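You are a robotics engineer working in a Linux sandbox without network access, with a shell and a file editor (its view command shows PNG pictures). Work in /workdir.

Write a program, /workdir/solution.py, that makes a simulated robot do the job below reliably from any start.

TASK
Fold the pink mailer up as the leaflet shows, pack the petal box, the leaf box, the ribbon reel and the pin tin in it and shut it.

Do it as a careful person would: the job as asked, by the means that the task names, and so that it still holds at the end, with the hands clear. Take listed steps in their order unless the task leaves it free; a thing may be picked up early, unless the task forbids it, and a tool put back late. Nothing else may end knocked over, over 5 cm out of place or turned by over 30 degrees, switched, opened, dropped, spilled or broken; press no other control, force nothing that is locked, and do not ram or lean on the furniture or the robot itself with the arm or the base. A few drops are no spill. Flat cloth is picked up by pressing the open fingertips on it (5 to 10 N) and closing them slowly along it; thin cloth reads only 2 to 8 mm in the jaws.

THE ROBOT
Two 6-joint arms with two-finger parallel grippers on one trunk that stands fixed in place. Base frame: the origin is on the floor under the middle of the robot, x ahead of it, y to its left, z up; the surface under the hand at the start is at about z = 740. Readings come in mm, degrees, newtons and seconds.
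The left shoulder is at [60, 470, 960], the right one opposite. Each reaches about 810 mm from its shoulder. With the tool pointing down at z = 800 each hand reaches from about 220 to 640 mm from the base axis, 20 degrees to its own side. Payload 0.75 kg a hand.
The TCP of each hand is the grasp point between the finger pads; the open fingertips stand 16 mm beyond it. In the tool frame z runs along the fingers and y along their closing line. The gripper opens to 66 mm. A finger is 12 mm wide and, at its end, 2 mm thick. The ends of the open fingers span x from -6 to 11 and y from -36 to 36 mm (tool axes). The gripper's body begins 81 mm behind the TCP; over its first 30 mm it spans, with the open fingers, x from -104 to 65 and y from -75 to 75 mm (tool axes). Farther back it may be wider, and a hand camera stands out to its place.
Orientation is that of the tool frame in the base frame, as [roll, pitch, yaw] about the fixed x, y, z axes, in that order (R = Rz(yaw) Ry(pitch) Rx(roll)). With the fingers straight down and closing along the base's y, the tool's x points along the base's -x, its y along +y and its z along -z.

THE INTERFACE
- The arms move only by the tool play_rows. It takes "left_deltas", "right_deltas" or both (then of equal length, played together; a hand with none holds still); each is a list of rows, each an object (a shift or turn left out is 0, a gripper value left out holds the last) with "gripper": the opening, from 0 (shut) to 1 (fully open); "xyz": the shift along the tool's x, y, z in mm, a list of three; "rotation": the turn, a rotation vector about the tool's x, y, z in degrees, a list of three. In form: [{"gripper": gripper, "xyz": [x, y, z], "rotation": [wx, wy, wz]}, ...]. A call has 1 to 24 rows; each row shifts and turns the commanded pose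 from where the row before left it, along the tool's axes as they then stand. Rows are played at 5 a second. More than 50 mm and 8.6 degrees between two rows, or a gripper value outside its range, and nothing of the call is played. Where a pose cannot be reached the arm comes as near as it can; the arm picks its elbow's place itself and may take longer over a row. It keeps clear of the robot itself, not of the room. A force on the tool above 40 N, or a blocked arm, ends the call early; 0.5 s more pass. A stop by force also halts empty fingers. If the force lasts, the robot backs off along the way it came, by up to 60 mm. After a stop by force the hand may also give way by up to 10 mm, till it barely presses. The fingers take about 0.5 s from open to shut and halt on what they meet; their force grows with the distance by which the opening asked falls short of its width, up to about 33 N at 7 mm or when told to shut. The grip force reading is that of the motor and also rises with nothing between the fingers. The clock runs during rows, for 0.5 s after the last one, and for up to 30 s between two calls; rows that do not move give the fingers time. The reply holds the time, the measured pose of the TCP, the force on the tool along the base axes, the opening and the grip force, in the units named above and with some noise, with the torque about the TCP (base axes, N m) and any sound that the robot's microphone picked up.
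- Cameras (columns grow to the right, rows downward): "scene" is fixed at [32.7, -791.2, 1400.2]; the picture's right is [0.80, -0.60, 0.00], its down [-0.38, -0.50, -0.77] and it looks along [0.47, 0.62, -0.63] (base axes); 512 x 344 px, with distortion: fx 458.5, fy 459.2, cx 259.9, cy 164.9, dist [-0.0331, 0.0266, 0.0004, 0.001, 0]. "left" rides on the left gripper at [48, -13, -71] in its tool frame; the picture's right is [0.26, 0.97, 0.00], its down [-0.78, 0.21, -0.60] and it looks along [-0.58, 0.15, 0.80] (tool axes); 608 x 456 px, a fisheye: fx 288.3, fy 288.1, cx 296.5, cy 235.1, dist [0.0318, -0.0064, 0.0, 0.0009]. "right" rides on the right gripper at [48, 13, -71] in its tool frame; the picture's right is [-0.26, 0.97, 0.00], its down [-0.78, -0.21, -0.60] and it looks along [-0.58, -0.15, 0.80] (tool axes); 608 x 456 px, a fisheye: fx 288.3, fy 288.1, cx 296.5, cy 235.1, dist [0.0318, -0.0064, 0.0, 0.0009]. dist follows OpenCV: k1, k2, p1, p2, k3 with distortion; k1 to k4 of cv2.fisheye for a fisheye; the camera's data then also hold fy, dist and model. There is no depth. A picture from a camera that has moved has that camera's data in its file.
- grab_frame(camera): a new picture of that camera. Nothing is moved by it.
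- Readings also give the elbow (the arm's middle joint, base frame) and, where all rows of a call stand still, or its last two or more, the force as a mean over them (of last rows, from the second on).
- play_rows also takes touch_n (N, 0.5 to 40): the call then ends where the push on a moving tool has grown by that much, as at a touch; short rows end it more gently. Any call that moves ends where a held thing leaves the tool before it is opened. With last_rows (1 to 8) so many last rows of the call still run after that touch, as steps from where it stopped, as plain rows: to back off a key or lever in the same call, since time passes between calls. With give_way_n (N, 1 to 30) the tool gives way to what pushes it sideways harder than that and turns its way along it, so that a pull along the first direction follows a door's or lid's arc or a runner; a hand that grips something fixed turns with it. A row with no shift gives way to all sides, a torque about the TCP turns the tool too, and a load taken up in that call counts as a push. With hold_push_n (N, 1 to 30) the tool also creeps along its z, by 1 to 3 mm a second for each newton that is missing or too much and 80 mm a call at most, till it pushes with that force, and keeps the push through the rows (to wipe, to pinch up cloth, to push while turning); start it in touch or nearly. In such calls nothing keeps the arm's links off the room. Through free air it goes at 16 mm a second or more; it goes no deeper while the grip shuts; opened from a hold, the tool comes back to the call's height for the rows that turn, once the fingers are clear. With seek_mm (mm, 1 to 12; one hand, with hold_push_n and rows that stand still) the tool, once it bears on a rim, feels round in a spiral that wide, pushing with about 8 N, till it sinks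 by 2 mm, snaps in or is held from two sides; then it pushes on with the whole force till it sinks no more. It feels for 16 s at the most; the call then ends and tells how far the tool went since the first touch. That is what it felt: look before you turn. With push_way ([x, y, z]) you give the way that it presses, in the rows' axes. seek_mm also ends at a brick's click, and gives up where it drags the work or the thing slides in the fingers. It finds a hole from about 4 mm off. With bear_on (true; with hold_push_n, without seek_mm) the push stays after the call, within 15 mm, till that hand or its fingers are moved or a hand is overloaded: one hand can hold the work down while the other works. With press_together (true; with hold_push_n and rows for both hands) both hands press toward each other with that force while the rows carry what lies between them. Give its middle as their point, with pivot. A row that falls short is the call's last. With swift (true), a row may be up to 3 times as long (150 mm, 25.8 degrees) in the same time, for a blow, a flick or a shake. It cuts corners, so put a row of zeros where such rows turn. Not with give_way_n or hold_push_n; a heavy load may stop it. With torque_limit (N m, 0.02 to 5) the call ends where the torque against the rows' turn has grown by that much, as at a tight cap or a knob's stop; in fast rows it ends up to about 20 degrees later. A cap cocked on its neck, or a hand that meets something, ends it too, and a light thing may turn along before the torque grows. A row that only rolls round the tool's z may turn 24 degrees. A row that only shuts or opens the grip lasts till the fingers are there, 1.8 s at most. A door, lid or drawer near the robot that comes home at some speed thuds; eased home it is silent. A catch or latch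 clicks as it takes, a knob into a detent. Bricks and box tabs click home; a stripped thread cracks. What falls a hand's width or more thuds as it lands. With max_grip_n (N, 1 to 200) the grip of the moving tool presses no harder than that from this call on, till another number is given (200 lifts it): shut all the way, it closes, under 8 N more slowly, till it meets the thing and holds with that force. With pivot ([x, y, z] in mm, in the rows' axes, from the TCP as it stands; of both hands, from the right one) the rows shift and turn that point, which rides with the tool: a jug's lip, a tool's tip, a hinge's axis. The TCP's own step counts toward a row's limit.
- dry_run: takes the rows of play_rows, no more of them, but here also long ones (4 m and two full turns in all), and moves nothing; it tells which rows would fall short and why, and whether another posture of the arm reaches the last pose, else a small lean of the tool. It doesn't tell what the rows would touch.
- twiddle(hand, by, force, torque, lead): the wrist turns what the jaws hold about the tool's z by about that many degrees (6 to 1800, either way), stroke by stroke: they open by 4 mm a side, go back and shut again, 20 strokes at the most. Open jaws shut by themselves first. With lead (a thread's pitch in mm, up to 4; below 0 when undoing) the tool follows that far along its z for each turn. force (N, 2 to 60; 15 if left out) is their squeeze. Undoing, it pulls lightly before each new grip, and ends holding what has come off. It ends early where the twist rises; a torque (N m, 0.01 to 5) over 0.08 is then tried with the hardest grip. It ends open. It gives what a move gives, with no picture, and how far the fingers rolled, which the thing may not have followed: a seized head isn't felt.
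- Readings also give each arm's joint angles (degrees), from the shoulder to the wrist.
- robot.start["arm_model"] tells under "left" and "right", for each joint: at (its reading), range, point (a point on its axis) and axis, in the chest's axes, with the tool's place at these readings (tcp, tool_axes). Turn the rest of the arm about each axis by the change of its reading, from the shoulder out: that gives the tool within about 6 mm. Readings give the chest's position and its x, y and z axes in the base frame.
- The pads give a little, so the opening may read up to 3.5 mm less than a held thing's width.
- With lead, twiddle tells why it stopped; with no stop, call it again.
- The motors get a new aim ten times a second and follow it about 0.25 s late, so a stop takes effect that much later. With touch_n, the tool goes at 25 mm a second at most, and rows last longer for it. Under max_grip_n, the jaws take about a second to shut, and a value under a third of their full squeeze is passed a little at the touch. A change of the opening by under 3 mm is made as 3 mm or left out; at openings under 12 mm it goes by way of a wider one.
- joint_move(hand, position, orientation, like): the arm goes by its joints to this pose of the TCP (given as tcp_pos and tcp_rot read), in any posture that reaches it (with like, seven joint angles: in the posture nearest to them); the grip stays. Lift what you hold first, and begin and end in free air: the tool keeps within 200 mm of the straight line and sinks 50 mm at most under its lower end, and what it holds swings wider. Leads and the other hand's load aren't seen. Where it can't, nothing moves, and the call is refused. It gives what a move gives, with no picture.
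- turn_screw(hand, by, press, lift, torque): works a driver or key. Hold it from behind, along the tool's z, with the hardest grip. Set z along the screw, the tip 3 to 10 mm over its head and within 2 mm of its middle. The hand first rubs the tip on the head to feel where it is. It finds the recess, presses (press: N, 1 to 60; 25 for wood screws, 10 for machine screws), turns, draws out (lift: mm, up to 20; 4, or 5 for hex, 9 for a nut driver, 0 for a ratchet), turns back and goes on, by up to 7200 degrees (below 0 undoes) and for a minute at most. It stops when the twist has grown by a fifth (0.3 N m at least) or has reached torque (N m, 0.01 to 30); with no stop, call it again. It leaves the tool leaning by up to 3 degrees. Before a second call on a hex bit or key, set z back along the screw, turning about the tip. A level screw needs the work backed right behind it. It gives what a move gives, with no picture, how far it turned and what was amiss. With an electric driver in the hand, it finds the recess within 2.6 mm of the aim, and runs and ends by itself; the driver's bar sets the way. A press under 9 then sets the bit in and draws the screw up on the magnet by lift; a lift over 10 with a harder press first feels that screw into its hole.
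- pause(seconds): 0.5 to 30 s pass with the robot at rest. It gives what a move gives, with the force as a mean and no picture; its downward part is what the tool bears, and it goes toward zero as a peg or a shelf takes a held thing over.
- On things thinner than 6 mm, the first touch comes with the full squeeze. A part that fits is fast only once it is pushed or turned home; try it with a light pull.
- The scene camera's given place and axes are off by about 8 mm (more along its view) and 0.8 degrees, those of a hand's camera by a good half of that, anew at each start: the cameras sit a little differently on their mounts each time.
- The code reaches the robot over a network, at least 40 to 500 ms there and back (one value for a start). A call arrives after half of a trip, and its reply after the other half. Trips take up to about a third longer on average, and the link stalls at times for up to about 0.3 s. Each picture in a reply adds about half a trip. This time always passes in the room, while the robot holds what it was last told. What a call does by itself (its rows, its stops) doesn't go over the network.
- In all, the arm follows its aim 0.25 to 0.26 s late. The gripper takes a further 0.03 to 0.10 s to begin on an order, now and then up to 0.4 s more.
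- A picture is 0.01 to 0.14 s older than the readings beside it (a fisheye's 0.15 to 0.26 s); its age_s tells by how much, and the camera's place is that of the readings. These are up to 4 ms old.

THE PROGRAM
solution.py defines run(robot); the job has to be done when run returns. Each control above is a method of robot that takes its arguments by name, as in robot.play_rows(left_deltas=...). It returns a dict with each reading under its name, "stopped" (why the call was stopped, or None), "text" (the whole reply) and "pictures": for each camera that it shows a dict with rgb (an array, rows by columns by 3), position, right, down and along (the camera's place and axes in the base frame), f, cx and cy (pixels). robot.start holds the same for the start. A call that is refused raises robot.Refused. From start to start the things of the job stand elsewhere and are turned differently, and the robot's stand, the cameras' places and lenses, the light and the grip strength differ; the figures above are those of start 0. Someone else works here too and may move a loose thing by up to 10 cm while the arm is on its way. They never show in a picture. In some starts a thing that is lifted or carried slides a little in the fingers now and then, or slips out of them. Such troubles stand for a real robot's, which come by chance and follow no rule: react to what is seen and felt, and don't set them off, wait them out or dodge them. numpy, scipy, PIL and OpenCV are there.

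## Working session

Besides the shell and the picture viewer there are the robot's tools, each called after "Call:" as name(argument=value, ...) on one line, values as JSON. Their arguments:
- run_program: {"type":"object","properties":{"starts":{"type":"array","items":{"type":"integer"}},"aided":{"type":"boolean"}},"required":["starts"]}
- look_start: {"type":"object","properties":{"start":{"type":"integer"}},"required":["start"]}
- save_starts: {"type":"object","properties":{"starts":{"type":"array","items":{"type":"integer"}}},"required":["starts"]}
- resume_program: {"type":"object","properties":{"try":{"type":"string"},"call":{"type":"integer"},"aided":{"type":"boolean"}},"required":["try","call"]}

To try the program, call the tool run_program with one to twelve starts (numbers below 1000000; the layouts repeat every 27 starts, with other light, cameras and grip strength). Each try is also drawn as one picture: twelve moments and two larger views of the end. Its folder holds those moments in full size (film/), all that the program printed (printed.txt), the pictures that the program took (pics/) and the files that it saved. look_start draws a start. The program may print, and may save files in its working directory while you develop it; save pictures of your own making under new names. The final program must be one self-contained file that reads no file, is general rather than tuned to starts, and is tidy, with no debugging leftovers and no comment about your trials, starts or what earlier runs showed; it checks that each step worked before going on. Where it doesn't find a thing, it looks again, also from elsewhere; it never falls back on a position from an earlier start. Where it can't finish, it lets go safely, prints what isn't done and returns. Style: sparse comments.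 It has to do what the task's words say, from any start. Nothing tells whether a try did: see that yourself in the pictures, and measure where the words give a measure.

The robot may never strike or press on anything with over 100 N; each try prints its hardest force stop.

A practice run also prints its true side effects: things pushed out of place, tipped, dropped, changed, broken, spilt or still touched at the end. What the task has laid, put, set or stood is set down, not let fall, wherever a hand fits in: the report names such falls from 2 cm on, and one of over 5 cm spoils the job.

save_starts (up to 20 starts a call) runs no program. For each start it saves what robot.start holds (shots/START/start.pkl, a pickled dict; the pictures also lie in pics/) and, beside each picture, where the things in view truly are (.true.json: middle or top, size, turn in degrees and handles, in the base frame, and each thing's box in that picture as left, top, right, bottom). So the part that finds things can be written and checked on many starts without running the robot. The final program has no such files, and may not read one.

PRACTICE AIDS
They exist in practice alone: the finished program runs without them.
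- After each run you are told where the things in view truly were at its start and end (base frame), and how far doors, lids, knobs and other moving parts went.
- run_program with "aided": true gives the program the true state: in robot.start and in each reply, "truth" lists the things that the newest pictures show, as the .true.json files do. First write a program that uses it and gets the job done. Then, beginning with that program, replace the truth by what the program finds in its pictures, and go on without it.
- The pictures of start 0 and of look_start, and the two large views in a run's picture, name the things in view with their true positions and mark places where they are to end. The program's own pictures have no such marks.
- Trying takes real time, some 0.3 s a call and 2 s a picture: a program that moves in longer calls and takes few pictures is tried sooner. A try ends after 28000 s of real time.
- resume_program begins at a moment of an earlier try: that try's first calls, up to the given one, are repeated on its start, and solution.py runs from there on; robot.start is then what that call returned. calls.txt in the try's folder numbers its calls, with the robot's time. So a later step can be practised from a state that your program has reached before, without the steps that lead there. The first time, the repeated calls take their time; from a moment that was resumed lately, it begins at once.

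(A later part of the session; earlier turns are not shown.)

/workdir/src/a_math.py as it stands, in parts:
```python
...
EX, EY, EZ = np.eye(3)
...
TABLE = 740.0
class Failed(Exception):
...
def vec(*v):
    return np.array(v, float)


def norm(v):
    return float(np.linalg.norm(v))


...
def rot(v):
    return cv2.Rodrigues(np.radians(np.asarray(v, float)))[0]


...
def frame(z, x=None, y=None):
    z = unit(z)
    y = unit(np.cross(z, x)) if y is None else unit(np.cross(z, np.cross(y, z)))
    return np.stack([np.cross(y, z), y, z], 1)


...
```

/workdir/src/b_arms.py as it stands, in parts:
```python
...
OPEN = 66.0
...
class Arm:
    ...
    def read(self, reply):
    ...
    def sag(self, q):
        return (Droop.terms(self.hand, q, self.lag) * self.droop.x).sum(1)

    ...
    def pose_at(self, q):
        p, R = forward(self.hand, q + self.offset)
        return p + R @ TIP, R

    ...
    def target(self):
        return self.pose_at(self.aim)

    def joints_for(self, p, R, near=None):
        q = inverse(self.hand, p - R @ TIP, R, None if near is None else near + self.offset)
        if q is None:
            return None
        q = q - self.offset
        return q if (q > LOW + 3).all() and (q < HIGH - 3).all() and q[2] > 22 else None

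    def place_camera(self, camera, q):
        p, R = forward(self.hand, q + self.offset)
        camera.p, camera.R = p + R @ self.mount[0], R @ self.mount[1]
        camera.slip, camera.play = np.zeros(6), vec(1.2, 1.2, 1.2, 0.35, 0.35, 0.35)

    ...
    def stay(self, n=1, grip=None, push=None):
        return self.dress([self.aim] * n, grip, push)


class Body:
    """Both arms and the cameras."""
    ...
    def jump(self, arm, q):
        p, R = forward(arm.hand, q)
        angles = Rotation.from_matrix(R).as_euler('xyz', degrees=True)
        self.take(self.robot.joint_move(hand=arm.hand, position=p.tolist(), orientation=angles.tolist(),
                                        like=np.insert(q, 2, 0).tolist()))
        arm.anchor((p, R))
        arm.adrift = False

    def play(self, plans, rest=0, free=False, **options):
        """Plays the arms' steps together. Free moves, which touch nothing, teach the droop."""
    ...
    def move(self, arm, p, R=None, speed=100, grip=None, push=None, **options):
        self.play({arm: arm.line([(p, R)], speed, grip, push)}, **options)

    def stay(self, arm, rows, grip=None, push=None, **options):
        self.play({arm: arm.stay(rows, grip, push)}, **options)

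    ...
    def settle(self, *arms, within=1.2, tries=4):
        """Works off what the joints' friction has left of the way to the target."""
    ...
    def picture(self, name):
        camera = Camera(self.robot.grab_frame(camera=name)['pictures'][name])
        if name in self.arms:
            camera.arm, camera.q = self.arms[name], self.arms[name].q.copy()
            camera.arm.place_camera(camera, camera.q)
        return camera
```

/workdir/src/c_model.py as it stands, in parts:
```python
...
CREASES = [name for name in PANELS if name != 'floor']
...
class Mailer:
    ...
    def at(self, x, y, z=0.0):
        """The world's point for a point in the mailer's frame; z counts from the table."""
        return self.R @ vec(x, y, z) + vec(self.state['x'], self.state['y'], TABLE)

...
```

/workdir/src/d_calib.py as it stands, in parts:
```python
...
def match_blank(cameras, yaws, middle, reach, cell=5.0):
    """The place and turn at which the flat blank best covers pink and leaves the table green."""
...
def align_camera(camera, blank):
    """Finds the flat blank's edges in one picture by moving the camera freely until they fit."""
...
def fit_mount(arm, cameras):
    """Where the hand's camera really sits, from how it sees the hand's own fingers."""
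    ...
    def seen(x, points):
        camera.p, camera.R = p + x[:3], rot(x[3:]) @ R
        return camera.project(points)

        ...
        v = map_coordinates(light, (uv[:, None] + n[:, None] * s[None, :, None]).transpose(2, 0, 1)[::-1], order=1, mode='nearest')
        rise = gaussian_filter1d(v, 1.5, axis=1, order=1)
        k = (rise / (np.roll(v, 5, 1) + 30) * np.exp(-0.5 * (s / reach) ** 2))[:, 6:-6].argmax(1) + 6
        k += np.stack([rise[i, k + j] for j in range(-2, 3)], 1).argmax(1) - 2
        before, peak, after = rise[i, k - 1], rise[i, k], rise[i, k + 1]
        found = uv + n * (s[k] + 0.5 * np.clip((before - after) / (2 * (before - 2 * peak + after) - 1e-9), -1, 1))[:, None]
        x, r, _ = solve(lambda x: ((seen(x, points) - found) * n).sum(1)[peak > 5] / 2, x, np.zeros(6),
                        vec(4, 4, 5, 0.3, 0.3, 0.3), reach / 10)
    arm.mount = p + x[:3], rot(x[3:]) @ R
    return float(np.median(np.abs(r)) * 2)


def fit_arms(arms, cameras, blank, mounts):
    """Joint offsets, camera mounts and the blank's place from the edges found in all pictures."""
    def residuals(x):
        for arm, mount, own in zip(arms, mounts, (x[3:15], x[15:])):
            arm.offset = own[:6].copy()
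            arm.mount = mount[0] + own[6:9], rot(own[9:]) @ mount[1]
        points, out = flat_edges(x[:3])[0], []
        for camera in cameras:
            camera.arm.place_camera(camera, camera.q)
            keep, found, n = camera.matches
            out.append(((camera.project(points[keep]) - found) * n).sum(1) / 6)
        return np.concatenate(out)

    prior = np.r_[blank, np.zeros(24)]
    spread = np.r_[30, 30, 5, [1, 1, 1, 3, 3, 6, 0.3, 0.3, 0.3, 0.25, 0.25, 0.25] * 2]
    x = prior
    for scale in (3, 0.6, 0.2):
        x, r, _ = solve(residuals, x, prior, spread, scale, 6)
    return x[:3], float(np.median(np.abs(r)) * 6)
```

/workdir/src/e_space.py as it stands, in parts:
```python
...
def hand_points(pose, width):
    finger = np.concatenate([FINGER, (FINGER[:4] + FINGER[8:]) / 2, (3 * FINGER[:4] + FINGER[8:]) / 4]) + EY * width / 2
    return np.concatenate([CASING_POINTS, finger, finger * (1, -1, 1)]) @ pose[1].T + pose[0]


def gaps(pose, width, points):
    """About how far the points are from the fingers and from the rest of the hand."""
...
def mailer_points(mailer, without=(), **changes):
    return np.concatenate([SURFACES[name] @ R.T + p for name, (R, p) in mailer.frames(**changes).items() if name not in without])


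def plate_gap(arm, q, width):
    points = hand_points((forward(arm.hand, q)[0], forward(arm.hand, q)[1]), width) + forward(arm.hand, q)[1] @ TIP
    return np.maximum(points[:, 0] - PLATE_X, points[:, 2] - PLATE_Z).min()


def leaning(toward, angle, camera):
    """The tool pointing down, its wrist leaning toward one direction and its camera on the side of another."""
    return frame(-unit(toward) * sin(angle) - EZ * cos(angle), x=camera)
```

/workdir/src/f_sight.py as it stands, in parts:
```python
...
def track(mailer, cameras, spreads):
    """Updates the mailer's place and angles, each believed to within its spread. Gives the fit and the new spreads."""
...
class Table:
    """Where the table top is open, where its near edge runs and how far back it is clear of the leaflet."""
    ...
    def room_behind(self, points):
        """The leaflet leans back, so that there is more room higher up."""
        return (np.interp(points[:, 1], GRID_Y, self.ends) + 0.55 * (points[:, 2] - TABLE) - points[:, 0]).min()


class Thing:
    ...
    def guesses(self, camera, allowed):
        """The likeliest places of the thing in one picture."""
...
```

```bash
cd /workdir; for r in 033 034 035; do echo "== $r"; grep -v checkpoint runs/${r}_start17/printed.txt | cut -c1-210 | head -24; done; ls runs/051_start17/pics | head
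```

```text
== 033
[151] in in [28.4 18.9] out [51.8  0.5] th 0.6 r 52 psi 52 ax 3 Fz 11 lat [ 2.7 -2.7] 29.8 0.1 M373,53,741 -164 t0 F=4.9
[152] 42 in [16.9 36.1] out [41.5 17.7] th 23.1 r 45 psi 53 ax 2 Fz -6 lat [10.1 -1.4] 30.8 3.5 M375,51,741 -165 t0 F=27.1
[153] 100 in [-31.2  60. ] out [-7.5 41.4] th 100.2 r 42 psi 52 ax -1 Fz 2 lat [ 5.  -0.9] 30.2 1.1 M375,51,741 -165 t0 F=99.7
[154] 135 in [-53.4  49.2] out [-30.2  31. ] th 134.2 r 43 psi 52 ax -3 Fz 7 lat [ 1.5 -1. ] 29.5 0.0 M375,51,741 -165 t0 F=135.2 Lfe=-1.6 Rfe=-1.6
[155] 160 in [-63.1  36.9] out [-40.2  19.1] th 154.6 r 45 psi 52 ax -2 Fz 13 lat [-2.9 -2.7] 29.0 0.1 M376,50,741 -165 t0 F=156.6 Lfe=-62.6 Rfe=-62.6
[156] held in [-64.3  35.3] out [-41.2  17.2] th 157.3 r 45 psi 52 ax -2 Fz 11 lat [-3.4 -1. ] 29.3 0.1 M376,50,741 -165 t0 F=159.1 Lfe=-73.0 Rfe=-73.0
[158] off in [11.4 89.8] out [35.  71.6] th 63.9 r 80 psi 52 ax -1 Fz -4 lat [-1.1  3.1] 29.8 0.1 M376,50,741 -165 t0 F=95.3 Lfe=-41.6 Rfe=-41.6
   look M376,52,742 -165 t0 F=95.3 Lfe=-41.6 Rfe=-41.6
[166] hold l [-43.3 -12.2   4.9] e [ 1.7 -0.2  2.9] lat [9.1 4.3 2.8] Fz 26 w 0.0 | M376,52,741 -165 t0 F=91.5 Lfe=-41.6 Rfe=-41.6
[171] pinch in [111.4  49.9] out [112.4  48.2] th 23.2 r 122 psi 30 ax -2 Fz 2 lat [-2.3  2.7] 2.0 33.0 M376,52,741 -165 t0 F=91.5 B=16.9 L=11.5 T=11.7 Lfe=-41.6
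[172] 55 in [ 67.8 102.1] out [ 69.4 100.9] th 55.5 r 122 psi 53 ax -2 Fz -4 lat [ 8.5 -1.7] 2.0 32.8 M376,52,741 -165 t0 F=91.5 B=56.4 L=-1.1 T=5.2 Lfe=-41.6
[173] 90 in [ 37.6 113.9] out [ 39.8 112.3] th 70.5 r 119 psi 54 ax -2 Fz 4 lat [7.9 3.2] 2.7 33.6 M376,52,741 -165 t0 F=91.5 B=85.2 L=-25.7 T=-1.2 Lfe=-41.6
[174] 130 in [ 3.6 97.9] out [ 5.3 96.8] th 86.9 r 97 psi 55 ax -2 Fz 6 lat [2.3 1. ] 2.0 33.5 M376,52,741 -165 t0 F=91.5 B=130.6 L=-75.1 T=5.3 Lfe=-41.6
[175] 158 in [-5.9 80.8] out [-4.1 79.7] th 93.0 r 80 psi 56 ax -2 Fz 15 lat [-5.4  4.4] 2.1 33.0 M376,52,741 -165 t0 F=91.5 B=151.8 L=-98.8 T=5.3 Lfe=-41.6 Lbe=-46.0 Lw=1.6 Rw=1.6
[176] held in [-7.8 79.1] out [-6.2 78. ] th 94.5 r 78 psi 56 ax -3 Fz 12 lat [-5.   1.2] 2.0 33.1 M377,53,741 -165 t0 F=91.5 B=154.6 L=-100.8 T=5.3 Lfe=-41.6 Lbe=-56.6 Lw=5.1 Rw=5.1
[177] back in [ 37.5 109.5] out [ 39.1 108.3] th 70.2 r 115 psi 55 ax -2 Fz -2 lat [-1.6 -4.7] 2.0 33.1 M377,53,741 -165 t0 F=91.5 B=92.5 L=-38.8 T=5.3 Lfe=-41.6 Lbe=-31.2 Lw=1.3 Rw=1.3
[179] out in [ 78.9 200.6] out [128.3 166.3] th 52.3 r 210 psi 55 ax 1 Fz -3 lat [-0.6 -4.2] 60.2 0.1 M377,53,741 -165 t0 F=91.5 B=86.8 L=-50.7 T=6.2 Lfe=-41.6 Lbe=-31.2 Lw=1.3
   look M376,52,741 -165 t0 F=91.1 B=86.0 L=-51.3 Lfe=-41.6 Lbe=-31.2 Lw=1.3 Rfe=-41.6
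[191] pinch l [-53.4 -57.   22.9] e [ 1.6 -1.5  0.9] lat [ 4.4 -7.3  2.8] Fz 1 w 2.0 | M374,56,743 -165 t1 F=90.3 B=84.4 L=-52.0 Lfe=-27.4 Lbe=-31.1 Lo=0.8 Lw=1.3 Rfe=-41.5
[193] carried l [-57.  -56.8  37.4] e [-2.  -1.3 -4.6] lat [1.8 3.9 0.8] Fz -4 w 1.8 | M375,3,750 -90 t8 F=82.4 B=84.4 L=-52.1 Lfe=-26.4 Lbe=-30.8 Lo=0.9 Lw=1.3 Rfe=-41.5
[197] set l [-55.4 -54.9  22. ] e [-0.4  0.6 -0. ] lat [ 7.6 -2.4  3.9] Fz 13 w 2.0 | M378,2,742 -90 t0 F=89.7 B=84.1 L=-52.2 Lfe=-24.1 Lbe=-27.1 Lo=0.8 Lw=1.3 Rfe=-41.5
   look M378,2,742 -90 t0 F=89.7 B=84.1 L=-52.2 Lfe=-24.1 Lbe=-27.1 Lo=0.8 Lw=1.3 Rfe=-41.5
== 034
[205] back 20 r [121.3  38.3  11.3] e [-1.3 -2.6 -1.7] lat [-0.1  4.9  0.1] Fz -5 w 0.0 | M377,2,742 -91 t0 F=89.4 Lfe=-24.0 Lo=0.8 Rfe=-41.5 Rbe=34.0 Rw=1.3
[206] back 90 r [81.1 10.8 12.1] e [-3.9 -3.7 -0.9] lat [ 2.2 -1.7 -1. ] Fz 1 w 0.0 | M377,2,742 -91 t0 F=89.4 B=85.5 Lfe=-24.1 Lo=0.8 Rfe=-41.5 Rbe=106.2
[207] back 140 r [53.7 33.1 15.7] e [-0.6  4.4  2.7] lat [ 4.8 -3.3 -1.8] Fz 2 w 0.0 | M377,2,742 -91 t0 F=89.4 B=78.4 L=-52.3 Lfe=-24.2 Lo=0.8 Rbe=153.4 Rw=1.3
[208] back 175 r [44.4 54.3 16.3] e [-0.7  3.3  3.3] lat [ 5.5 -5.7 -2.9] Fz 3 w 0.0 | M382,5,742 -89 t0 F=89.3 B=74.1 L=-52.7 Lfe=-19.3 Lo=0.8 Rbe=172.0 Rw=1.3
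[210] off r [67.1 20.9 70.7] e [ 2.1  1.  -2.3] lat [ 0.4 -0.1 -0.1] Fz -4 w 0.0 | M382,5,742 -89 t0 F=89.2 B=75.0 Lfe=-20.0 Lo=0.8 Rfe=-41.5 Rbe=94.7 Rw=1.3
[218] front 20 r [125.1 -36.5  10.9] e [ 2.5  4.4 -2.1] lat [ 1.9 -3.6 -1.1] Fz 1 w 0.0 | M389,10,742 -88 t0 F=88.2 Lfe=-13.2 Lo=0.8 Rfe=24.6 Rbe=94.6
[219] front 90 r [ 81.1 -14.4  13.3] e [-3.9  0.1  0.3] lat [ 4.1 -3.3 -1.5] Fz 1 w 0.0 | M389,10,742 -89 t0 F=88.3 B=75.1 Lfe=-13.2 Lo=0.8 Rfe=102.8 Rbe=94.6
[220] front 140 r [ 42.6 -39.5  16. ] e [-11.7 -10.7   3. ] lat [ 6.  -4.   0.1] Fz 2 w 0.0 | M388,9,742 -89 t0 F=88.4 B=75.1 Lfe=-13.2 Lo=0.8 Rfe=172.0 Rbe=94.6
[221] front 175 r [ 41.6 -49.5  16.4] e [-3.5  1.5  3.4] lat [ 6.2  0.6 -0.2] Fz 3 w 0.0 | M382,5,742 -93 t0 F=88.7 B=75.1 Lfe=-13.2 Lo=0.8 Rfe=172.0 Rbe=94.6
[222] held r [ 41.4 -50.4  16. ] e [-3.7  0.6  3. ] lat [ 4.   1.8 -0.6] Fz 2 w 0.0 | M381,5,742 -93 t0 F=88.6 B=75.1 Lfe=-13.2 Lo=0.8 Rfe=172.0 Rbe=94.6
[224] off r [ 65.4 -18.   71. ] e [ 0.4  1.9 -2. ] lat [-0.8  2.  -0.1] Fz -4 w 0.0 | M381,5,742 -93 t0 F=88.8 B=75.1 Lfe=-13.2 Lo=0.8 Rfe=103.4 Rbe=94.6
   look M382,6,742 -92 t0 F=88.9 B=75.1 Lfe=-13.2 Lbe=-24.6 Lo=0.8 Lw=1.3 Rfe=103.4 Rbe=94.6
== 035
[233] 84 r [84.4 32.2 34.5] e [2.4 6.6 1.9] lat [-3.8  9.2  0.4] Fz 1 w 1.8 | M382,6,741 -91 t0 F=88.8 B=76.6 Lfe=-13.2 Lo=0.8 Rfe=103.4 Rbe=91.2 Rw=1.3
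[234]   free r [78.1 21.  33.1] e [-3.9 -4.6  0.6] lat [-1.9  0.3 -0. ] Fz -1 w 24.8 | M382,6,742 -92 t0 F=88.8 B=76.6 Lfe=-13.2 Lo=0.8 Rfe=103.4 Rbe=91.2 Rw=1.3
[237] 93 r [83.8 30.7 35.7] e [1.8 9.6 8. ] lat [-2.5  7.9  0.5] Fz 4 w 2.0 | M383,6,741 -91 t0 F=88.8 B=80.5 Lfe=-13.2 Lo=0.8 Rfe=103.4 Rbe=91.3 Rw=1.3
[238]   free r [77.8 17.6 33.1] e [-4.2 -3.5  5.4] lat [ 0.5 -0.9 -0. ] Fz 1 w 24.9 | M383,6,742 -91 t0 F=88.8 B=80.6 Lfe=-13.2 Lo=0.8 Rfe=103.4 Rbe=91.3 Rw=1.3
[241] 80 r [82.4 30.6 40.1] e [0.4 2.8 5.6] lat [ 7.1 -0.8 -0. ] Fz 4 w 2.0 | M383,7,741 -91 t0 F=88.8 B=80.2 Lfe=-13.2 Lo=0.8 Rfe=103.3 Rbe=92.3 Rw=1.3
[242]   free r [80.5 29.3 38.2] e [-1.5  1.4  3.7] lat [ 3.1 -3.5 -0.2] Fz 1 w 24.9 | M383,7,742 -91 t0 F=88.8 B=80.2 Lfe=-13.2 Lo=0.8 Rfe=103.3 Rbe=92.3 Rw=1.3
[245] 93 r [81.8 28.3 36.1] e [-0.2  7.3  8.4] lat [-1.5  7.7  0.5] Fz 6 w 2.0 | M384,7,741 -90 t0 F=88.7 B=83.7 Lfe=-13.2 Lo=0.8 Rfe=103.3 Rbe=92.4 Rw=1.3
[246]   free r [77.9 17.8 34.3] e [-4.1 -3.3  6.7] lat [ 1.1 -0.7 -0. ] Fz 1 w 24.9 | M384,7,742 -90 t0 F=88.8 B=83.8 Lfe=-13.2 Lo=0.8 Rfe=103.3 Rbe=92.4 Rw=1.3
[255] lifted l [-48.6 -62.2  43.8] e [-0.9 -0.5 -3.2] lat [1.7 3.4 0.9] Fz -4 w 1.8 | M377,1,760 -89 t10 F=81.3 B=83.7 Lfe=-13.2 Lbe=-25.5 Lo=1.8
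[257] under in [97.8 19.4] out [97.8 19.4] th 11.2 r 100 psi 48 ax -8 Fz -5 lat [ 4.5 -5.1] 0.0 25.5 M380,7,759 -89 t9 F=82.1 Lfe=-13.2 Lo=1.6 Rfe=103.3 Rbe=92.4 Ro=6.1 Rt=4.9 Ri=4.3
[259] set l [-51.5 -61.6  21. ] e [-3.8  0.1 -1. ] lat [ 3.  -3.9  1.6] Fz 18 w 2.0 | M378,7,742 -89 t0 F=90.0 Lfe=-13.2 Lo=1.0 Rfe=103.3 Rbe=92.4 Ro=17.7 Rt=9.4 Ri=8.4
[260] 70 in [29.  86.3] out [29.  86.3] th 71.4 r 91 psi 47 ax 1 Fz -3 lat [ 3.1 -0.2] 0.0 26.1 M378,6,742 -89 t0 F=89.8 Lfe=-13.2 Lo=1.0 Rfe=103.3 Rbe=92.4 Ro=68.7 Rt=7.1 Ri=6.1 Rw=1.3
[261] 90 in [-11.5  85.9] out [ 3.1 72.6] th 87.6 r 73 psi 48 ax 1 Fz 3 lat [2.4 4.2] 19.7 0.0 M378,6,742 -89 t0 F=89.7 Lfe=-13.2 Lo=1.0 Rfe=103.3 Rbe=95.5 Ro=90.9 Rt=14.1 Ri=11.2 Rw=1.3
[262] fork in [-33.6  75.2] out [ 2.1 42.5] th 87.2 r 43 psi 47 ax -0 Fz 6 lat [2.4 4.6] 48.4 0.8 M378,6,741 -89 t0 F=89.6 Lfe=-13.2 Lo=1.0 Rfe=108.5 Rbe=97.6 Ro=91.1 Rt=47.6 Ri=13.0 Rw=1.3
Traceback (most recent call last):
  File "solution.py", line 1219, in run
    roll_side(j,R,L); j.sync(); look(j); save('p8',body,m)
    ~~~~~~~~~^^^^^^^
  File "solution.py", line 1201, in roll_side
    go([(O(3,42,p,48),48) for p in (60,75)],'75',(-1,-2))
267_scene.json
267_scene.png
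270_right.json
270_right.png
273_right.json
273_right.png
277_right.json
277_right.png
280_right.json
280_right.png
```

```bash
cd /workdir; for r in 040 041 043 046 048; do echo "== $r"; grep -v -e checkpoint -e '^       R' runs/${r}_start17/printed.txt | sed -e 's/lat \[[^]]*\]//' -e 's/  */ /g' | cut -c1-170 | head -22; done
```

```text
== 040
[271] top pressed r [83.5 0.5 57.3] e [-0.5 0.5 2.3] Fz 18 w 0.0 | M380,6,742 -91 t0 F=89.7 B=87.9 Lfe=-13.2 Ro=89.4 Rt=85.4 Ri=93.8
[279] holds r [84.6 2.6 28. ] e [-0.7 2.6 4.6] Fz 17 w 8.4 | M380,7,742 -90 t0 F=89.6 B=88.0 Lfe=-13.2 Ro=89.9 Rt=86.3 Ri=94.2
[291] back 160 l [-41.9 51.3 32.8] e [ 5.6 10.5 19.8] Fz 3 w 0.0 | M383,8,742 -92 t0 B=88.0 Lbe=172.0
[294] off l [-64.6 28.2 88.1] e [ 0.4 8.3 15.1] Fz -3 w 0.0 | M383,7,742 -92 t0 F=90.4 B=87.9 Lbe=103.3
[303] front 160 l [-35.5 -40.5 36. ] e [11.9 0.3 23. ] Fz 7 w 0.0 | M382,7,743 -92 t1 F=90.4 B=87.9 Lfe=167.0 Lbe=103.3
[306] off l [-64.1 -11.4 85.8] e [ 0.9 8.5 12.8] Fz -4 w 0.0 | M382,6,742 -91 t0 F=90.1 B=88.0 Lfe=99.5 Lbe=103.2
 look M381,6,742 -91 t0 F=90.1 B=88.0 Lfe=99.4 Lbe=103.2
[317] set r [83.6 3.4 27.4] e [-1.7 2.9 4. ] Fz 11 w 8.4 | M380,9,744 -90 t2 F=90.1 B=88.0 Lo=19.9 Lt=8.6 Li=7.6
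[319] up in [-14.4 104. ] out [-0.3 90.3] th 90.2 r 90 psi 46 ax 6 Fz 3 19.7 0.0 M380,9,744 -90 t1 Lo=90.8 Lt=8.9 Li=7.5
[320] 90 in [-50.7 57.8] out [-2.4 55.9] th 92.5 r 56 psi 88 ax 7 Fz 3 48.3 0.0 M380,9,741 -90 t0 B=88.0 Lo=90.8 Lt=76.5 Li=12.0
[321] 26 in [-33.7 56.6] out [-7.1 55.4] th 97.3 r 56 psi 87 ax 9 Fz 19 26.6 2.2 M381,8,741 -91 t0 B=88.0 Lo=91.1 Lt=95.8
[322] 11 in [-24.3 55.4] out [-12.7 54.7] th 103.1 r 56 psi 87 ax 10 Fz 12 11.6 0.0 M381,8,741 -91 t0 Lo=91.1 Lt=96.7
[323] shut in [-16.4 53.5] out [-16.4 53.5] th 107.1 r 56 psi 87 ax 11 Fz 13 0.0 25.8 M381,8,741 -91 t0 Lo=90.9 Lt=96.1 Li=3.9
[324] 106 in [-10.5 55.4] out [-10.5 55.4] th 100.7 r 56 psi 102 ax 17 Fz 25 0.0 25.7 M384,6,741 -91 t0 Lo=84.0 Lt=96.8 Li=5.1
[325] back in [-10.3 54.9] out [-10.3 54.9] th 100.6 r 56 psi 87 ax 16 Fz 16 0.0 26.0 M384,6,741 -91 t0 Lo=84.4 Lt=96.2 Li=7.0
 look M382,7,741 -90 t0 Lfe=89.4 Lbe=90.3 Lo=51.8 Lt=56.7 Rfe=89.5 Ro=89.5 Rt=86.6
== 041
[317] set r [84. 2.2 27.3] e [-1.3 1.7 3.9] Fz 10 w 8.4 | M379,8,744 -90 t2 F=90.1 B=88.0 Lo=15.7 Lt=8.7 Li=7.7
[319] up in [-9.9 88.3] out [ 4.6 74.9] th 86.5 r 75 psi 47 ax -1 Fz 3 19.7 0.0 M379,8,743 -90 t1 Lo=90.8 Lt=10.3 Li=8.0
[320] 90 in [-48. 41.3] out [ 0.3 40.9] th 89.6 r 41 psi 90 ax -3 Fz 4 48.3 0.7 M379,8,741 -90 t0 B=88.2 Lo=90.8 Lt=93.1 Li=15.5
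[321] 26 in [-26.1 24. ] out [ 1.2 23.7] th 87.2 r 24 psi 89 ax 1 Fz 2 27.3 0.1 M379,7,741 -90 t0 B=88.4 Lo=90.5 Lt=98.6 Li=52.2
 [322] {'stopped in row 4 (left hand)': 'the held thing left the tool; the commanded pose is now the measured one'}
[323] 11 in [-9.8 25. ] out [ 0.8 25. ] th 88.1 r 25 psi 90 ax 1 Fz -2 10.6 0.1 M379,8,741 -90 t0 B=88.4 Lo=89.7 Lt=70.0 Li=107.9
[324] shut in [-8.3 25.2] out [-0. 25.1] th 90.0 r 25 psi 90 ax 2 Fz -0 8.3 33.1 M379,8,742 -90 t0 B=87.4 Lo=89.9 Lt=72.3 Li=107.8
 [325] {'heard': 'click, click'}
[325] 106 in [-11.7 29.9] out [-0.8 32.4] th 91.5 r 32 psi 103 ax 10 Fz 8 11.1 32.8 M385,6,745 -91 t2 B=87.5 Lo=90.5 Lt=80.5 Li=100.0
[326] back in [-10. 23.5] out [-1.7 23.4] th 94.2 r 23 psi 89 ax 3 Fz -2 8.3 32.8 M381,6,741 -89 t0 B=88.3 Lo=89.6 Lt=79.7 Li=100.7
[334] top pressed l [-86.4 0.2 57. ] e [-1.4 0.2 2. ] Fz 22 w 0.0 | M381,7,741 -89 t0 Lo=89.6 Lt=79.7 Li=99.4
 look M380,7,741 -89 t0 Lfe=89.9 Lbe=89.8 Lo=89.6 Lt=79.7 Li=99.4 Rfe=89.5 Ro=89.5 Rt=87.2
== 043
 45 [25.5 22.7] 24.6 M377,9,742 -89 t0 L=8.6 T=104.1 Lw=37.6 Rw=172.0
 90 [-2.4 36.4] 35.1 M377,9,742 -89 t0 L=8.6 T=104.1 Lw=97.7 Rw=172.0
 130 [-19.4 21.4] 29.5 M379,10,742 -90 t0 L=8.0 T=104.1 Lw=140.3 Rw=172.0
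 165 [-29.3 12.5] 15.1 M381,11,742 -92 t0 L=8.0 T=104.0 Lw=158.8 Rw=172.0
[386] squeezed l [-48. 41.4 112.9] e [-1. 0.7 -2. ] Fz 2 w 6.4 | M380,11,742 -91 t0 L=8.1 T=104.0 Lw=172.0 Rw=172.0
[390] off l [-99. 11.4 124.4] e [ 0.3 -1. -3.3] Fz -5 w 65.9 | M379,10,741 -91 t0 L=8.2 T=104.0 Lw=103.5 Rw=172.0
[393] 50 r [49.2 6.5 88.5] e [ 1.6 0.2 -5. ] Fz 10 w 5.7 | M378,9,741 -91 t0 F=90.1 B=91.4 L=50.1 T=103.8 Lw=103.4 Rw=172.0
[394] 25 r [ 48.5 24.2 104.9] e [ 1. -3.2 -4.9] Fz 3 w 5.7 | M377,10,741 -91 t0 F=90.1 B=91.2 L=25.4 T=103.8 Lw=103.4 Rw=172.0
[397] off r [100.2 0.6 112.7] e [ 0.3 2.2 -1.6] Fz -4 w 65.9 | M370,17,741 -98 t0 F=90.1 B=91.0 L=8.3 T=103.7 Lw=103.3 Rw=103.4
 look M370,17,741 -98 t0 Lw=103.3 Rw=103.4
[402] 40 r [ -2.7 -11.2 117.5] e [-2.7 -8.9 -4.7] Fz -1 w 0.0 | M321,25,741 -102 t0 B=91.0 L=15.1 T=103.7 Lw=103.3 Rw=103.3
[403] 55 r [ -0.5 -24.2 99.5] e [-0.5 -6.2 -6. ] Fz -3 w 0.0 | M302,29,741 -105 t0 B=91.0 L=14.9 T=103.7 Lw=103.2 Rw=103.3
[404] 62 r [ 1.1 -30.1 90.4] e [ 1.1 -6.4 -6. ] Fz -3 w 0.0 | M292,31,741 -107 t0 B=91.0 L=13.7 T=103.7 Lw=103.2 Rw=103.3
[405] 70 r [ -0.9 -34.7 83.6] e [-0.9 -5.9 -1.6] Fz 3 w 0.0 | M284,33,741 -107 t0 B=90.9 L=14.5 T=103.7 Lw=103.2 Rw=103.3
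[406] 80 r [ -3.7 -36.1 80.3] e [-3.7 -3.1 9.9] Fz 17 w 0.0 | M285,34,746 -107 t5 B=90.7 L=26.4 T=103.7 Lw=103.2 Rw=103.3
[407] 90 r [ -1.6 -34.6 60. ] e [-1.6 -0.1 4.8] Fz 8 w 0.0 | M283,31,741 -100 t0 B=91.0 L=42.0 T=103.5 Lw=103.2 Rw=103.2
[408] press r [ -0.2 -35.3 56.9] e [-0.2 -0.9 1.8] Fz 16 w 0.0 | M281,31,741 -100 t0 B=91.4 L=42.5 T=103.5 Lw=103.2 Rw=103.2
[411] up r [ -1.3 -35. 63.6] e [-1.3 -0.6 0.4] Fz -3 w 0.0 | M271,32,742 -105 t0 B=91.4 L=33.7 T=103.5 Lw=103.2 Rw=103.2
[412] up r [ 0.8 -37.5 100.7] e [ 0.8 -3. -2.4] Fz -3 w 0.0 | M257,35,741 -109 t0 B=91.2 L=8.3 T=103.5 Lw=103.2 Rw=103.2
 look M257,35,741 -109 t0 L=8.3 T=103.5 Lw=103.2 Rw=103.2
== 046
[358] squeezed r [ 48.7 41.1 112.2] e [ 1.7 -0.3 -2.9] Fz 4 w 5.9 | M379,9,742 -91 t0 L=7.1 T=6.3 Rw=172.0
[372] squeezed l [-47.4 41.5 113.4] e [-0.4 0.6 -1.6] Fz 3 w 6.9 | M379,11,742 -91 t0 L=7.7 T=6.3 Lw=172.0 Rw=172.0
[375] off l [-99.6 11.3 125. ] e [-0.3 -1.4 -3. ] Fz -5 w 65.7 | M379,11,741 -91 t0 L=7.8 T=6.3 Lw=102.1 Rw=172.0
[378] swung r [ 50.1 24.3 106. ] e [ 1.8 -1.3 -3.4] Fz 4 w 5.7 | M378,10,741 -91 t0 B=91.4 L=24.8 T=6.3 Lw=102.1 Rw=172.0
 look M378,10,741 -91 t0 B=91.4 L=24.8 T=6.3 Lw=102.1 Rw=172.0
[384] folded l [ -4.6 8.6 120.7] e [-4.6 6.6 -2. ] Fz 5 w 44.0 | M380,11,742 -94 t0 B=90.9 L=28.9 T=117.1
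[385] squeezed l [ -4.4 8.7 121. ] e [-4.4 6.7 -1.7] Fz 7 w 40.7 | M381,11,742 -94 t0 B=90.8 L=29.2 T=117.1
3.2
[386] no push l [ -1.8 5. 124.8] e [-1.8 3. 2.1] Fz 2 w 39.2 | M380,11,741 -94 t0 B=90.8 L=28.2 T=109.9
1.9
[389] R off l [ 0. 5.9 126.6] e [0. 3.9 3.9] Fz 3 w 39.2 | M384,10,741 -91 t0 B=90.9 L=29.2 T=104.2
1.9
 look M385,10,741 -91 t0 B=90.9 L=29.9 T=102.9
[392] opened l [ 1.1 -2.3 125.9] e [1. 2.8 3.3] Fz 3 w 44.1 | M388,10,741 -91 t0 B=90.9 L=32.6 T=93.1
0.5
[393] opened l [ 1.2 -2.3 125.8] e [1.1 2.7 3.2] Fz 3 w 44.1 | M388,10,741 -91 t0 B=90.9 L=32.7 T=93.0
0.6
[394] opened l [ 2.6 -1.8 125.8] e [2.5 3.2 3.1] Fz 2 w 49.1 | M390,9,741 -91 t0 B=90.9 L=32.7 T=88.4
0.6
== 048
[382] folded l [ -3.2 15. 119.6] e [-3.2 4.7 2.1] Fz 8 w 51.0 | M382,11,742 -95 t1 B=90.8 L=30.4 T=117.2
[383] relaxed l [ 0.3 4.2 156.7] e [ 0.3 -0.9 -4.7] Fz -3 w 56.6 | M382,10,741 -95 t0 B=91.1 L=27.8 T=61.6
[388] R off l [-358.3 -75.6 210.1] e [0. 2.6 0.1] Fz 2 w 56.6 | M371,16,741 -100 t0 F=90.1 B=91.0 L=7.0 T=61.4
 look M371,16,741 -100 t0 F=90.1 B=91.0 L=7.0 T=61.4
[394] stop r [ 1.1 59.1 34.3] e [ 1.1 0.1 -1.7] Fz -4 w 0.0 | M373,28,741 -97 t0 B=90.8 L=5.7
Traceback (most recent call last):
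 File "solution.py", line 1390, in run
 (p,Rt),w=corner(m,a,l0,t0); j.travel(a,p-Rt[:,2]*50,Rt,OPEN); body.move(a,p-Rt[:,2]*15,free=True); body.settle(a); msh(j,a,'over')
 ~~~~~~~~^^^^^^^^^^^^^^^^^^^^^^^^
 File "solution.py", line 848, in travel
 raise Failed(f'the {arm.hand} arm cannot reach {np.round(p)}')
<run_path>.Failed: the left arm cannot reach [443. 41. 917.]
```

```bash
cd /workdir; cat > src/g_moves.py <<'E'


# ---------------------------------------------------------------- moving about and looking

DOWN = frame(-EZ, x=-EX)
NO_PUSH = np.zeros(3)

# For the left hand: the fingertips' place from the mailer, the wrist's lean and the side of the camera.
VIEWS = (((-25, 130, 135), (0, 25), (-1, 0)), ((0, 140, 110), (0, 38), (0, 1)), ((-90, 120, 130), (-15, 25), (-1, 1)),
         ((-60, 60, 160), (0, 15), (-1, 0)), ((-10, 200, 150), (0, 35), (0, 1)), ((-70, 170, 190), (-10, 25), (-1, 1)),
         ((-60, 100, 230), (0, 15), (-1, 0)))


class Bench:
    """What is known of the mailer, the things and the table, and the hands' ways among them."""

    def __init__(self, robot):
        self.body = Body(robot)
        self.arms = self.left, self.right = self.body.left, self.body.right
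        self.mailer = self.table = self.holder = None
        self.doubt = dict.fromkeys(POSE + tuple(CREASES), 0.0)
        self.things = [Thing('petal box', 'red', 70, 48, 18), Thing('leaf box', 'yellow', 66, 36, 17),
                       Thing('ribbon reel', 'blue', 50, 50, 18), Thing('pin tin', 'white', 43, 43, 17)]

    def other(self, arm):
        return self.right if arm is self.left else self.left

    def obstacles(self, arm):
        other = self.other(arm)
        return mailer_points(self.mailer), hand_points(other.pose(), other.width)

    def room(self, arm, q, width, obstacles):
        """The hand's room beyond the margin it needs from the mailer, the other hand, the table, the trunk and the leaflet."""
        pose = arm.pose_at(q)
        points = hand_points(pose, width)
        return vec(min(gaps(pose, width, obstacles[0])) - 10, min(gaps(pose, width, obstacles[1])) - 20,
                   points[:, 2].min() - TABLE - 30, plate_gap(arm, q, width) - 5, self.table.room_behind(points) - 15)

    def home(self, arm):
        return arm.joints_for(vec(310, 370 * arm.side, 950), DOWN)

    def route(self, arm, goal, width):
        """Postures to swing through on the way to the goal."""
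        obstacles, start, width = self.obstacles(arm), arm.aim, max(width, arm.width)
        need = np.minimum(0, np.minimum(*(self.room(arm, q, width, obstacles) for q in (start, goal)))) - 1

        def clear(a, b):
            shares = np.linspace(0, 1, 3 + int(np.abs(b - a).max() / 3))[1:-1]
            return all((self.room(arm, a + (b - a) * t, width, obstacles) >= need).all() for t in shares)

        def exits(q):
            p, R = arm.pose_at(q)
            found = [arm.joints_for(p + shift, R, q) for shift in (
                EZ * 50, -R[:, 2] * 70 + EZ * 20, vec(0, 90 * arm.side, 70), vec(-20, 170 * arm.side, 90), EZ * 150)]
            return [[]] + [[f] for f in found if f is not None and clear(q, f)]

        if clear(start, goal):
            return [goal]
        outs, ins = exits(start), exits(goal)
        for via in ([], [self.home(arm)]):
            for a, b in sorted(((a, b) for a in range(len(outs)) for b in range(len(ins))), key=sum):
                middle = ([start] + outs[a])[-1:] + via + (ins[b] + [goal])[:1]
                if all(clear(u, v) for u, v in zip(middle, middle[1:])):
                    return outs[a] + via + ins[b] + [goal]
        raise Failed(f'the {arm.hand} hand finds no clear way')

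    def swing(self, arm, goal, grip=None):
        grip = arm.grip if grip is None else grip
        if arm.adrift:
            self.body.jump(arm, arm.q - arm.sag(arm.q))
        for q in self.route(arm, goal, grip):
            self.body.play({arm: arm.swing(q, 200, grip)}, rest=int(q is goal), free=True)

    def travel(self, arm, p, R, grip=None):
        q = arm.joints_for(p, R)
        if q is None:
            raise Failed(f'the {arm.hand} arm cannot reach {np.round(p)}')
        self.swing(arm, q, grip)

    def park(self, arm):
        self.swing(arm, self.home(arm))

    def approach(self, arm, pose, far, near, grip, within=1.5):
        """Brings the fingertips by way of a far to a near offset from the pose, and lets them come to rest there."""
        self.travel(arm, pose[0] + far, pose[1], grip)
        self.body.move(arm, pose[0] + near, free=True)
        self.body.settle(arm, within=within)

    def press(self, arm, p, R, force):
        """Sets the shut fingertips on a point and leans on it."""
        self.approach(arm, (p, R), EZ * 45, EZ * 8, 0, 2)
        self.body.move(arm, p - EZ, speed=25, push=-3 * EZ)
        self.body.stay(arm, 3, push=-force * EZ)

    def let_go(self, arm, grip, shift=None, back=60):
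        """Ends the push, opens the fingers and draws them away, if not told otherwise along themselves."""
        arm.lever = 0.0
        if self.holder is arm:
            self.holder = None
        self.body.stay(arm, 2, push=NO_PUSH)
        if grip != arm.grip:
            self.body.stay(arm, 3, grip=grip, max_grip_n=200)
        p, R = arm.target()
        self.body.move(arm, p + (-R[:, 2] * back if shift is None else shift), speed=80)

    def back_off(self):
        """Frees both hands from whatever they were at."""
        for arm in self.arms:
            p, R = arm.target()
            if p[2] < TABLE + 200 and self.room(arm, arm.aim, arm.width, self.obstacles(arm))[:3].min() < 15:
                for shift in (-R[:, 2] * 70, EZ * 70, -R[:, 2] * 30):
                    if arm.joints_for(p + shift, R, arm.aim) is not None:
                        self.let_go(arm, min(OPEN, arm.width + 20), shift)
                        break
        self.holder = None

    def expect(self, angles=None, shift=5, turn=2.5):
        """Notes how far the mailer may have moved, and for each crease named its likely angle and a spread."""
        for name, spread in zip(POSE, (shift, shift, turn)):
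            self.doubt[name] = max(self.doubt[name], spread)
        for name, (angle, spread) in (angles or {}).items():
            self.doubt[name] = spread
            if angle is not None:
                self.mailer.state[name] = angle

    def views(self, arm, focus):
        flip, obstacles = vec(1, arm.side, 1), self.obstacles(arm)
        for offset, lean, camera in VIEWS:
            q = arm.joints_for(focus + vec(*offset) * flip, leaning(vec(*lean, 0) * flip, norm(lean), vec(*camera, 0) * flip))
            if q is not None and self.room(arm, q, OPEN, obstacles).min() > 0:
                yield q

    def study(self, cameras, prior, spreads):
        self.mailer.state = dict(prior)
        for camera in cameras:
            camera.arm.place_camera(camera, camera.q)
        return (*track(self.mailer, cameras, spreads), dict(self.mailer.state))

    def look(self, arm, *wanted, focus=(0, 0)):
        """Takes pictures from one place after another until the mailer's place and the wanted angles are sure."""
        prior, cameras, best = dict(self.mailer.state), [], (0.0,)
        spreads = {name: spread and max(spread, 3 if name in ('x', 'y') else 1.5) for name, spread in self.doubt.items()}
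        wide = {name: 35 if name in ('x', 'y') else 12 if name == 'yaw' else spread and max(12, 1.5 * spread)
                for name, spread in spreads.items()}
        for q in list(self.views(arm, self.mailer.at(*focus))):
            self.swing(arm, q, OPEN)
            cameras = cameras[-2:] + [self.body.picture(arm.hand)]
            best = self.study(cameras, prior, spreads)
            if best[0] < 0.45:
                best = max(best, self.study(cameras, prior, wide), key=lambda result: result[0])
            self.mailer.state = best[2] if best[0] > 0.33 else dict(prior)
            if best[0] > 0.45 and all(best[1][name] < 2.5 for name in POSE + wanted if name in best[1]):
                break
        if best[0] <= 0.33:
            raise Failed('the mailer is not to be seen where it should be')
        self.doubt.update(best[1])

    def until(self, what, done, action, tries=4):
        """Repeats an action until it has had its effect."""
        for _ in range(tries):
            if done():
                return
            try:
                action()
            except Failed as failure:
                print(f'While trying to {what}: {failure}.')
                self.back_off()
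                self.expect({name: (None, 30) for name in CREASES if self.doubt[name]}, 25, 10)
                for arm in self.arms:
                    self.park(arm)
                for arm in self.arms:
                    self.look(arm)
                    self.park(arm)
        if not done():
            raise Failed(f'could not {what}')
E
cat > src/i_start.py <<'E'


# ---------------------------------------------------------------- getting to know the bench

# For the left hand: the fingertips' place, the way they point and the side of the camera.
CALIBRATION_VIEWS = (
    ((380, 30, 880), (0.2, -0.3, -1), (-1, 0, 0)), ((330, 0, 850), (0.2, -0.3, -1), (-1, 1, 0)),
    ((320, 20, 815), (0, -0.7, -1), (0, 1, 0)), ((300, 50, 830), (0, 0, -1), (1, 1, 0)),
    ((290, 50, 830), (-0.25, 0, -1), (-1, 0, 0)), ((330, 120, 810), (0, 0.1, -1), (-1, -0.6, 0)),
    ((370, 80, 830), (0.6, 0, -1), (-1, 0, 0)))
SURVEY_VIEWS = (((480, 220, 930), (0.45, 0, -1), (-1, 0, 0)), ((460, 370, 950), (0.25, 0, -1), (-1, 0, 0)),
                ((310, 370, 950), (-0.2, 0, -1), (-1, 0, 0)))


def tour(bench, arm, views, shift=0.0):
    flip, cameras = vec(1, arm.side, 1), []
    for p, z, x in views:
        q = arm.joints_for(p * flip + shift * EY, frame(z * flip, x=x * flip))
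        if q is not None:
            bench.body.play({arm: arm.swing(q, 200, OPEN)}, rest=1, free=True)
            cameras.append(bench.body.picture(arm.hand))
    return cameras


def calibrate(bench):
    """Measures the flat blank, and by it the errors of both arms and their cameras. Gives all pictures taken."""
    body, mounts = bench.body, [arm.mount for arm in bench.arms]
    for arm in bench.arms:
        body.jump(arm, arm.joints_for(vec(300, 380 * arm.side, 980), DOWN))
    _, blank = match_blank([body.picture('scene')], range(-180, 180, 4), (350, 0), 200)
    for _ in range(3):
        close, far = [], []
        for arm, mount in zip(bench.arms, mounts):
            arm.mount, arm.offset = mount, np.zeros(6)
            close += tour(bench, arm, CALIBRATION_VIEWS, blank[1] / 2)
            far += tour(bench, arm, SURVEY_VIEWS)
            fit_mount(arm, [camera for camera in close if camera.arm is arm])
        for camera in close:
            camera.arm.place_camera(camera, camera.q)
        _, blank = match_blank(close[::2], range(-180, 180, 4), (350, 0), 200)
        used, seats = [camera for camera in close if align_camera(camera, blank)], [arm.mount for arm in bench.arms]
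        while all(sum(camera.arm is arm for camera in used) >= 5 for arm in bench.arms):
            place, misses = fit_arms(bench.arms, used, blank, seats)
            if max(misses) < 1.5:
                bench.mailer = Mailer(*place)
                for camera in close + far:
                    camera.arm.place_camera(camera, camera.q)
                return close + far
            del used[int(np.argmax(misses))]
    raise Failed('the flat mailer was not found')


def sight(bench, thing, cameras, reach=np.inf):
    """Looks for a thing in these pictures, within reach of where it was last seen."""
    allowed = bench.table.open > 0
    if thing.place is not None:
        allowed &= np.linalg.norm(GRID - thing.place[:2], axis=-1) < reach
    found = [thing.fit(camera, start) for camera in cameras for start in thing.guesses(camera, allowed)]
    place, sure = max(found, key=lambda f: f[1], default=(None, 0))
    if sure > 0.55:
        thing.place = place
    return sure > 0.55


def search(bench, thing):
    """Looks for a thing all over the table."""
    for arm in sorted(bench.arms, key=lambda arm: 0 if thing.place is None else -arm.side * thing.place[1]):
        bench.park(bench.other(arm))
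        flip = vec(1, arm.side, 1)
        for p, z, x in SURVEY_VIEWS + (((330, 200, 950), (0, 0, -1), (-1, 0, 0)), ((400, 330, 900), (0, -0.3, -1), (0, 1, 0))):
            q = arm.joints_for(p * flip, frame(z * flip, x=x * flip))
            if q is not None and bench.room(arm, q, OPEN, bench.obstacles(arm)).min() > 0:
                bench.swing(arm, q, OPEN)
                if sight(bench, thing, [bench.body.picture(arm.hand)]):
                    return
    raise Failed(f'the {thing.name} was not found')


def survey(bench):
    cameras = calibrate(bench)
    bench.table = Table(cameras, bench.mailer)
    for thing in bench.things:
        if not sight(bench, thing, cameras):
            search(bench, thing)
E
python3 - <<'E'
import re
p='/workdir/src/d_calib.py'; s=open(p).read()
s=s.replace("    return x[:3], float(np.median(np.abs(r)) * 6)\n","    parts = np.split(np.abs(r) * 6, np.cumsum([len(camera.matches[0]) for camera in cameras])[:-1])\n    return x[:3], [float(np.median(part)) for part in parts]\n")
s=s.replace("    arm.mount = p + x[:3], rot(x[3:]) @ R\n    return float(np.median(np.abs(r)) * 2)\n","    arm.mount = p + x[:3], rot(x[3:]) @ R\n")
open(p,'w').write(s)
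E
grep -n "blank\|mount res" runs/0[01]*/printed.txt | cut -c1-330 | head -12
```

```text
runs/006_start17/printed.txt:15:blank [316.9  49.6 -88.4] 0.20187902949709674 14 [(array([-0.4, -0.3,  0.3,  1.7, -1.5,  9.3]), array([-0.6,  6.3, -3. ])), (array([-0.7,  0.6,  0.4,  3.1,  0. ,  2.8]), array([-1.7, -3. ,  2.8]))]
runs/007_start17/printed.txt:8:mount res 0.10625487297009992
runs/007_start17/printed.txt:16:mount res 0.06286236902313139
runs/007_start17/printed.txt:17:blank [314.5   48.08 -88.56] 0.2848021941056266 14 [(array([-0.41, -0.53,  1.  ,  1.75, -2.19,  9.06]), array([0.15, 0.03, 0.3 ])), (array([-1.39, -0.12, -0.35,  3.14,  1.48,  2.67]), array([ 0.13,  0.03, -0.06]))]
runs/008_start17/printed.txt:1:mount res 0.12235278062010305
runs/008_start17/printed.txt:2:mount res 0.07200419986452927
runs/008_start17/printed.txt:3:blank [315.2   48.13 -88.57] 0.281766942719082 14 [(array([-0.46, -0.53,  0.94,  1.72, -2.16,  9.05]), array([ 0.27, -0.07,  0.7 ])), (array([-1.47, -0.08, -0.42,  3.15,  1.48,  2.6 ]), array([ 0.17,  0.03, -0.06]))]
```

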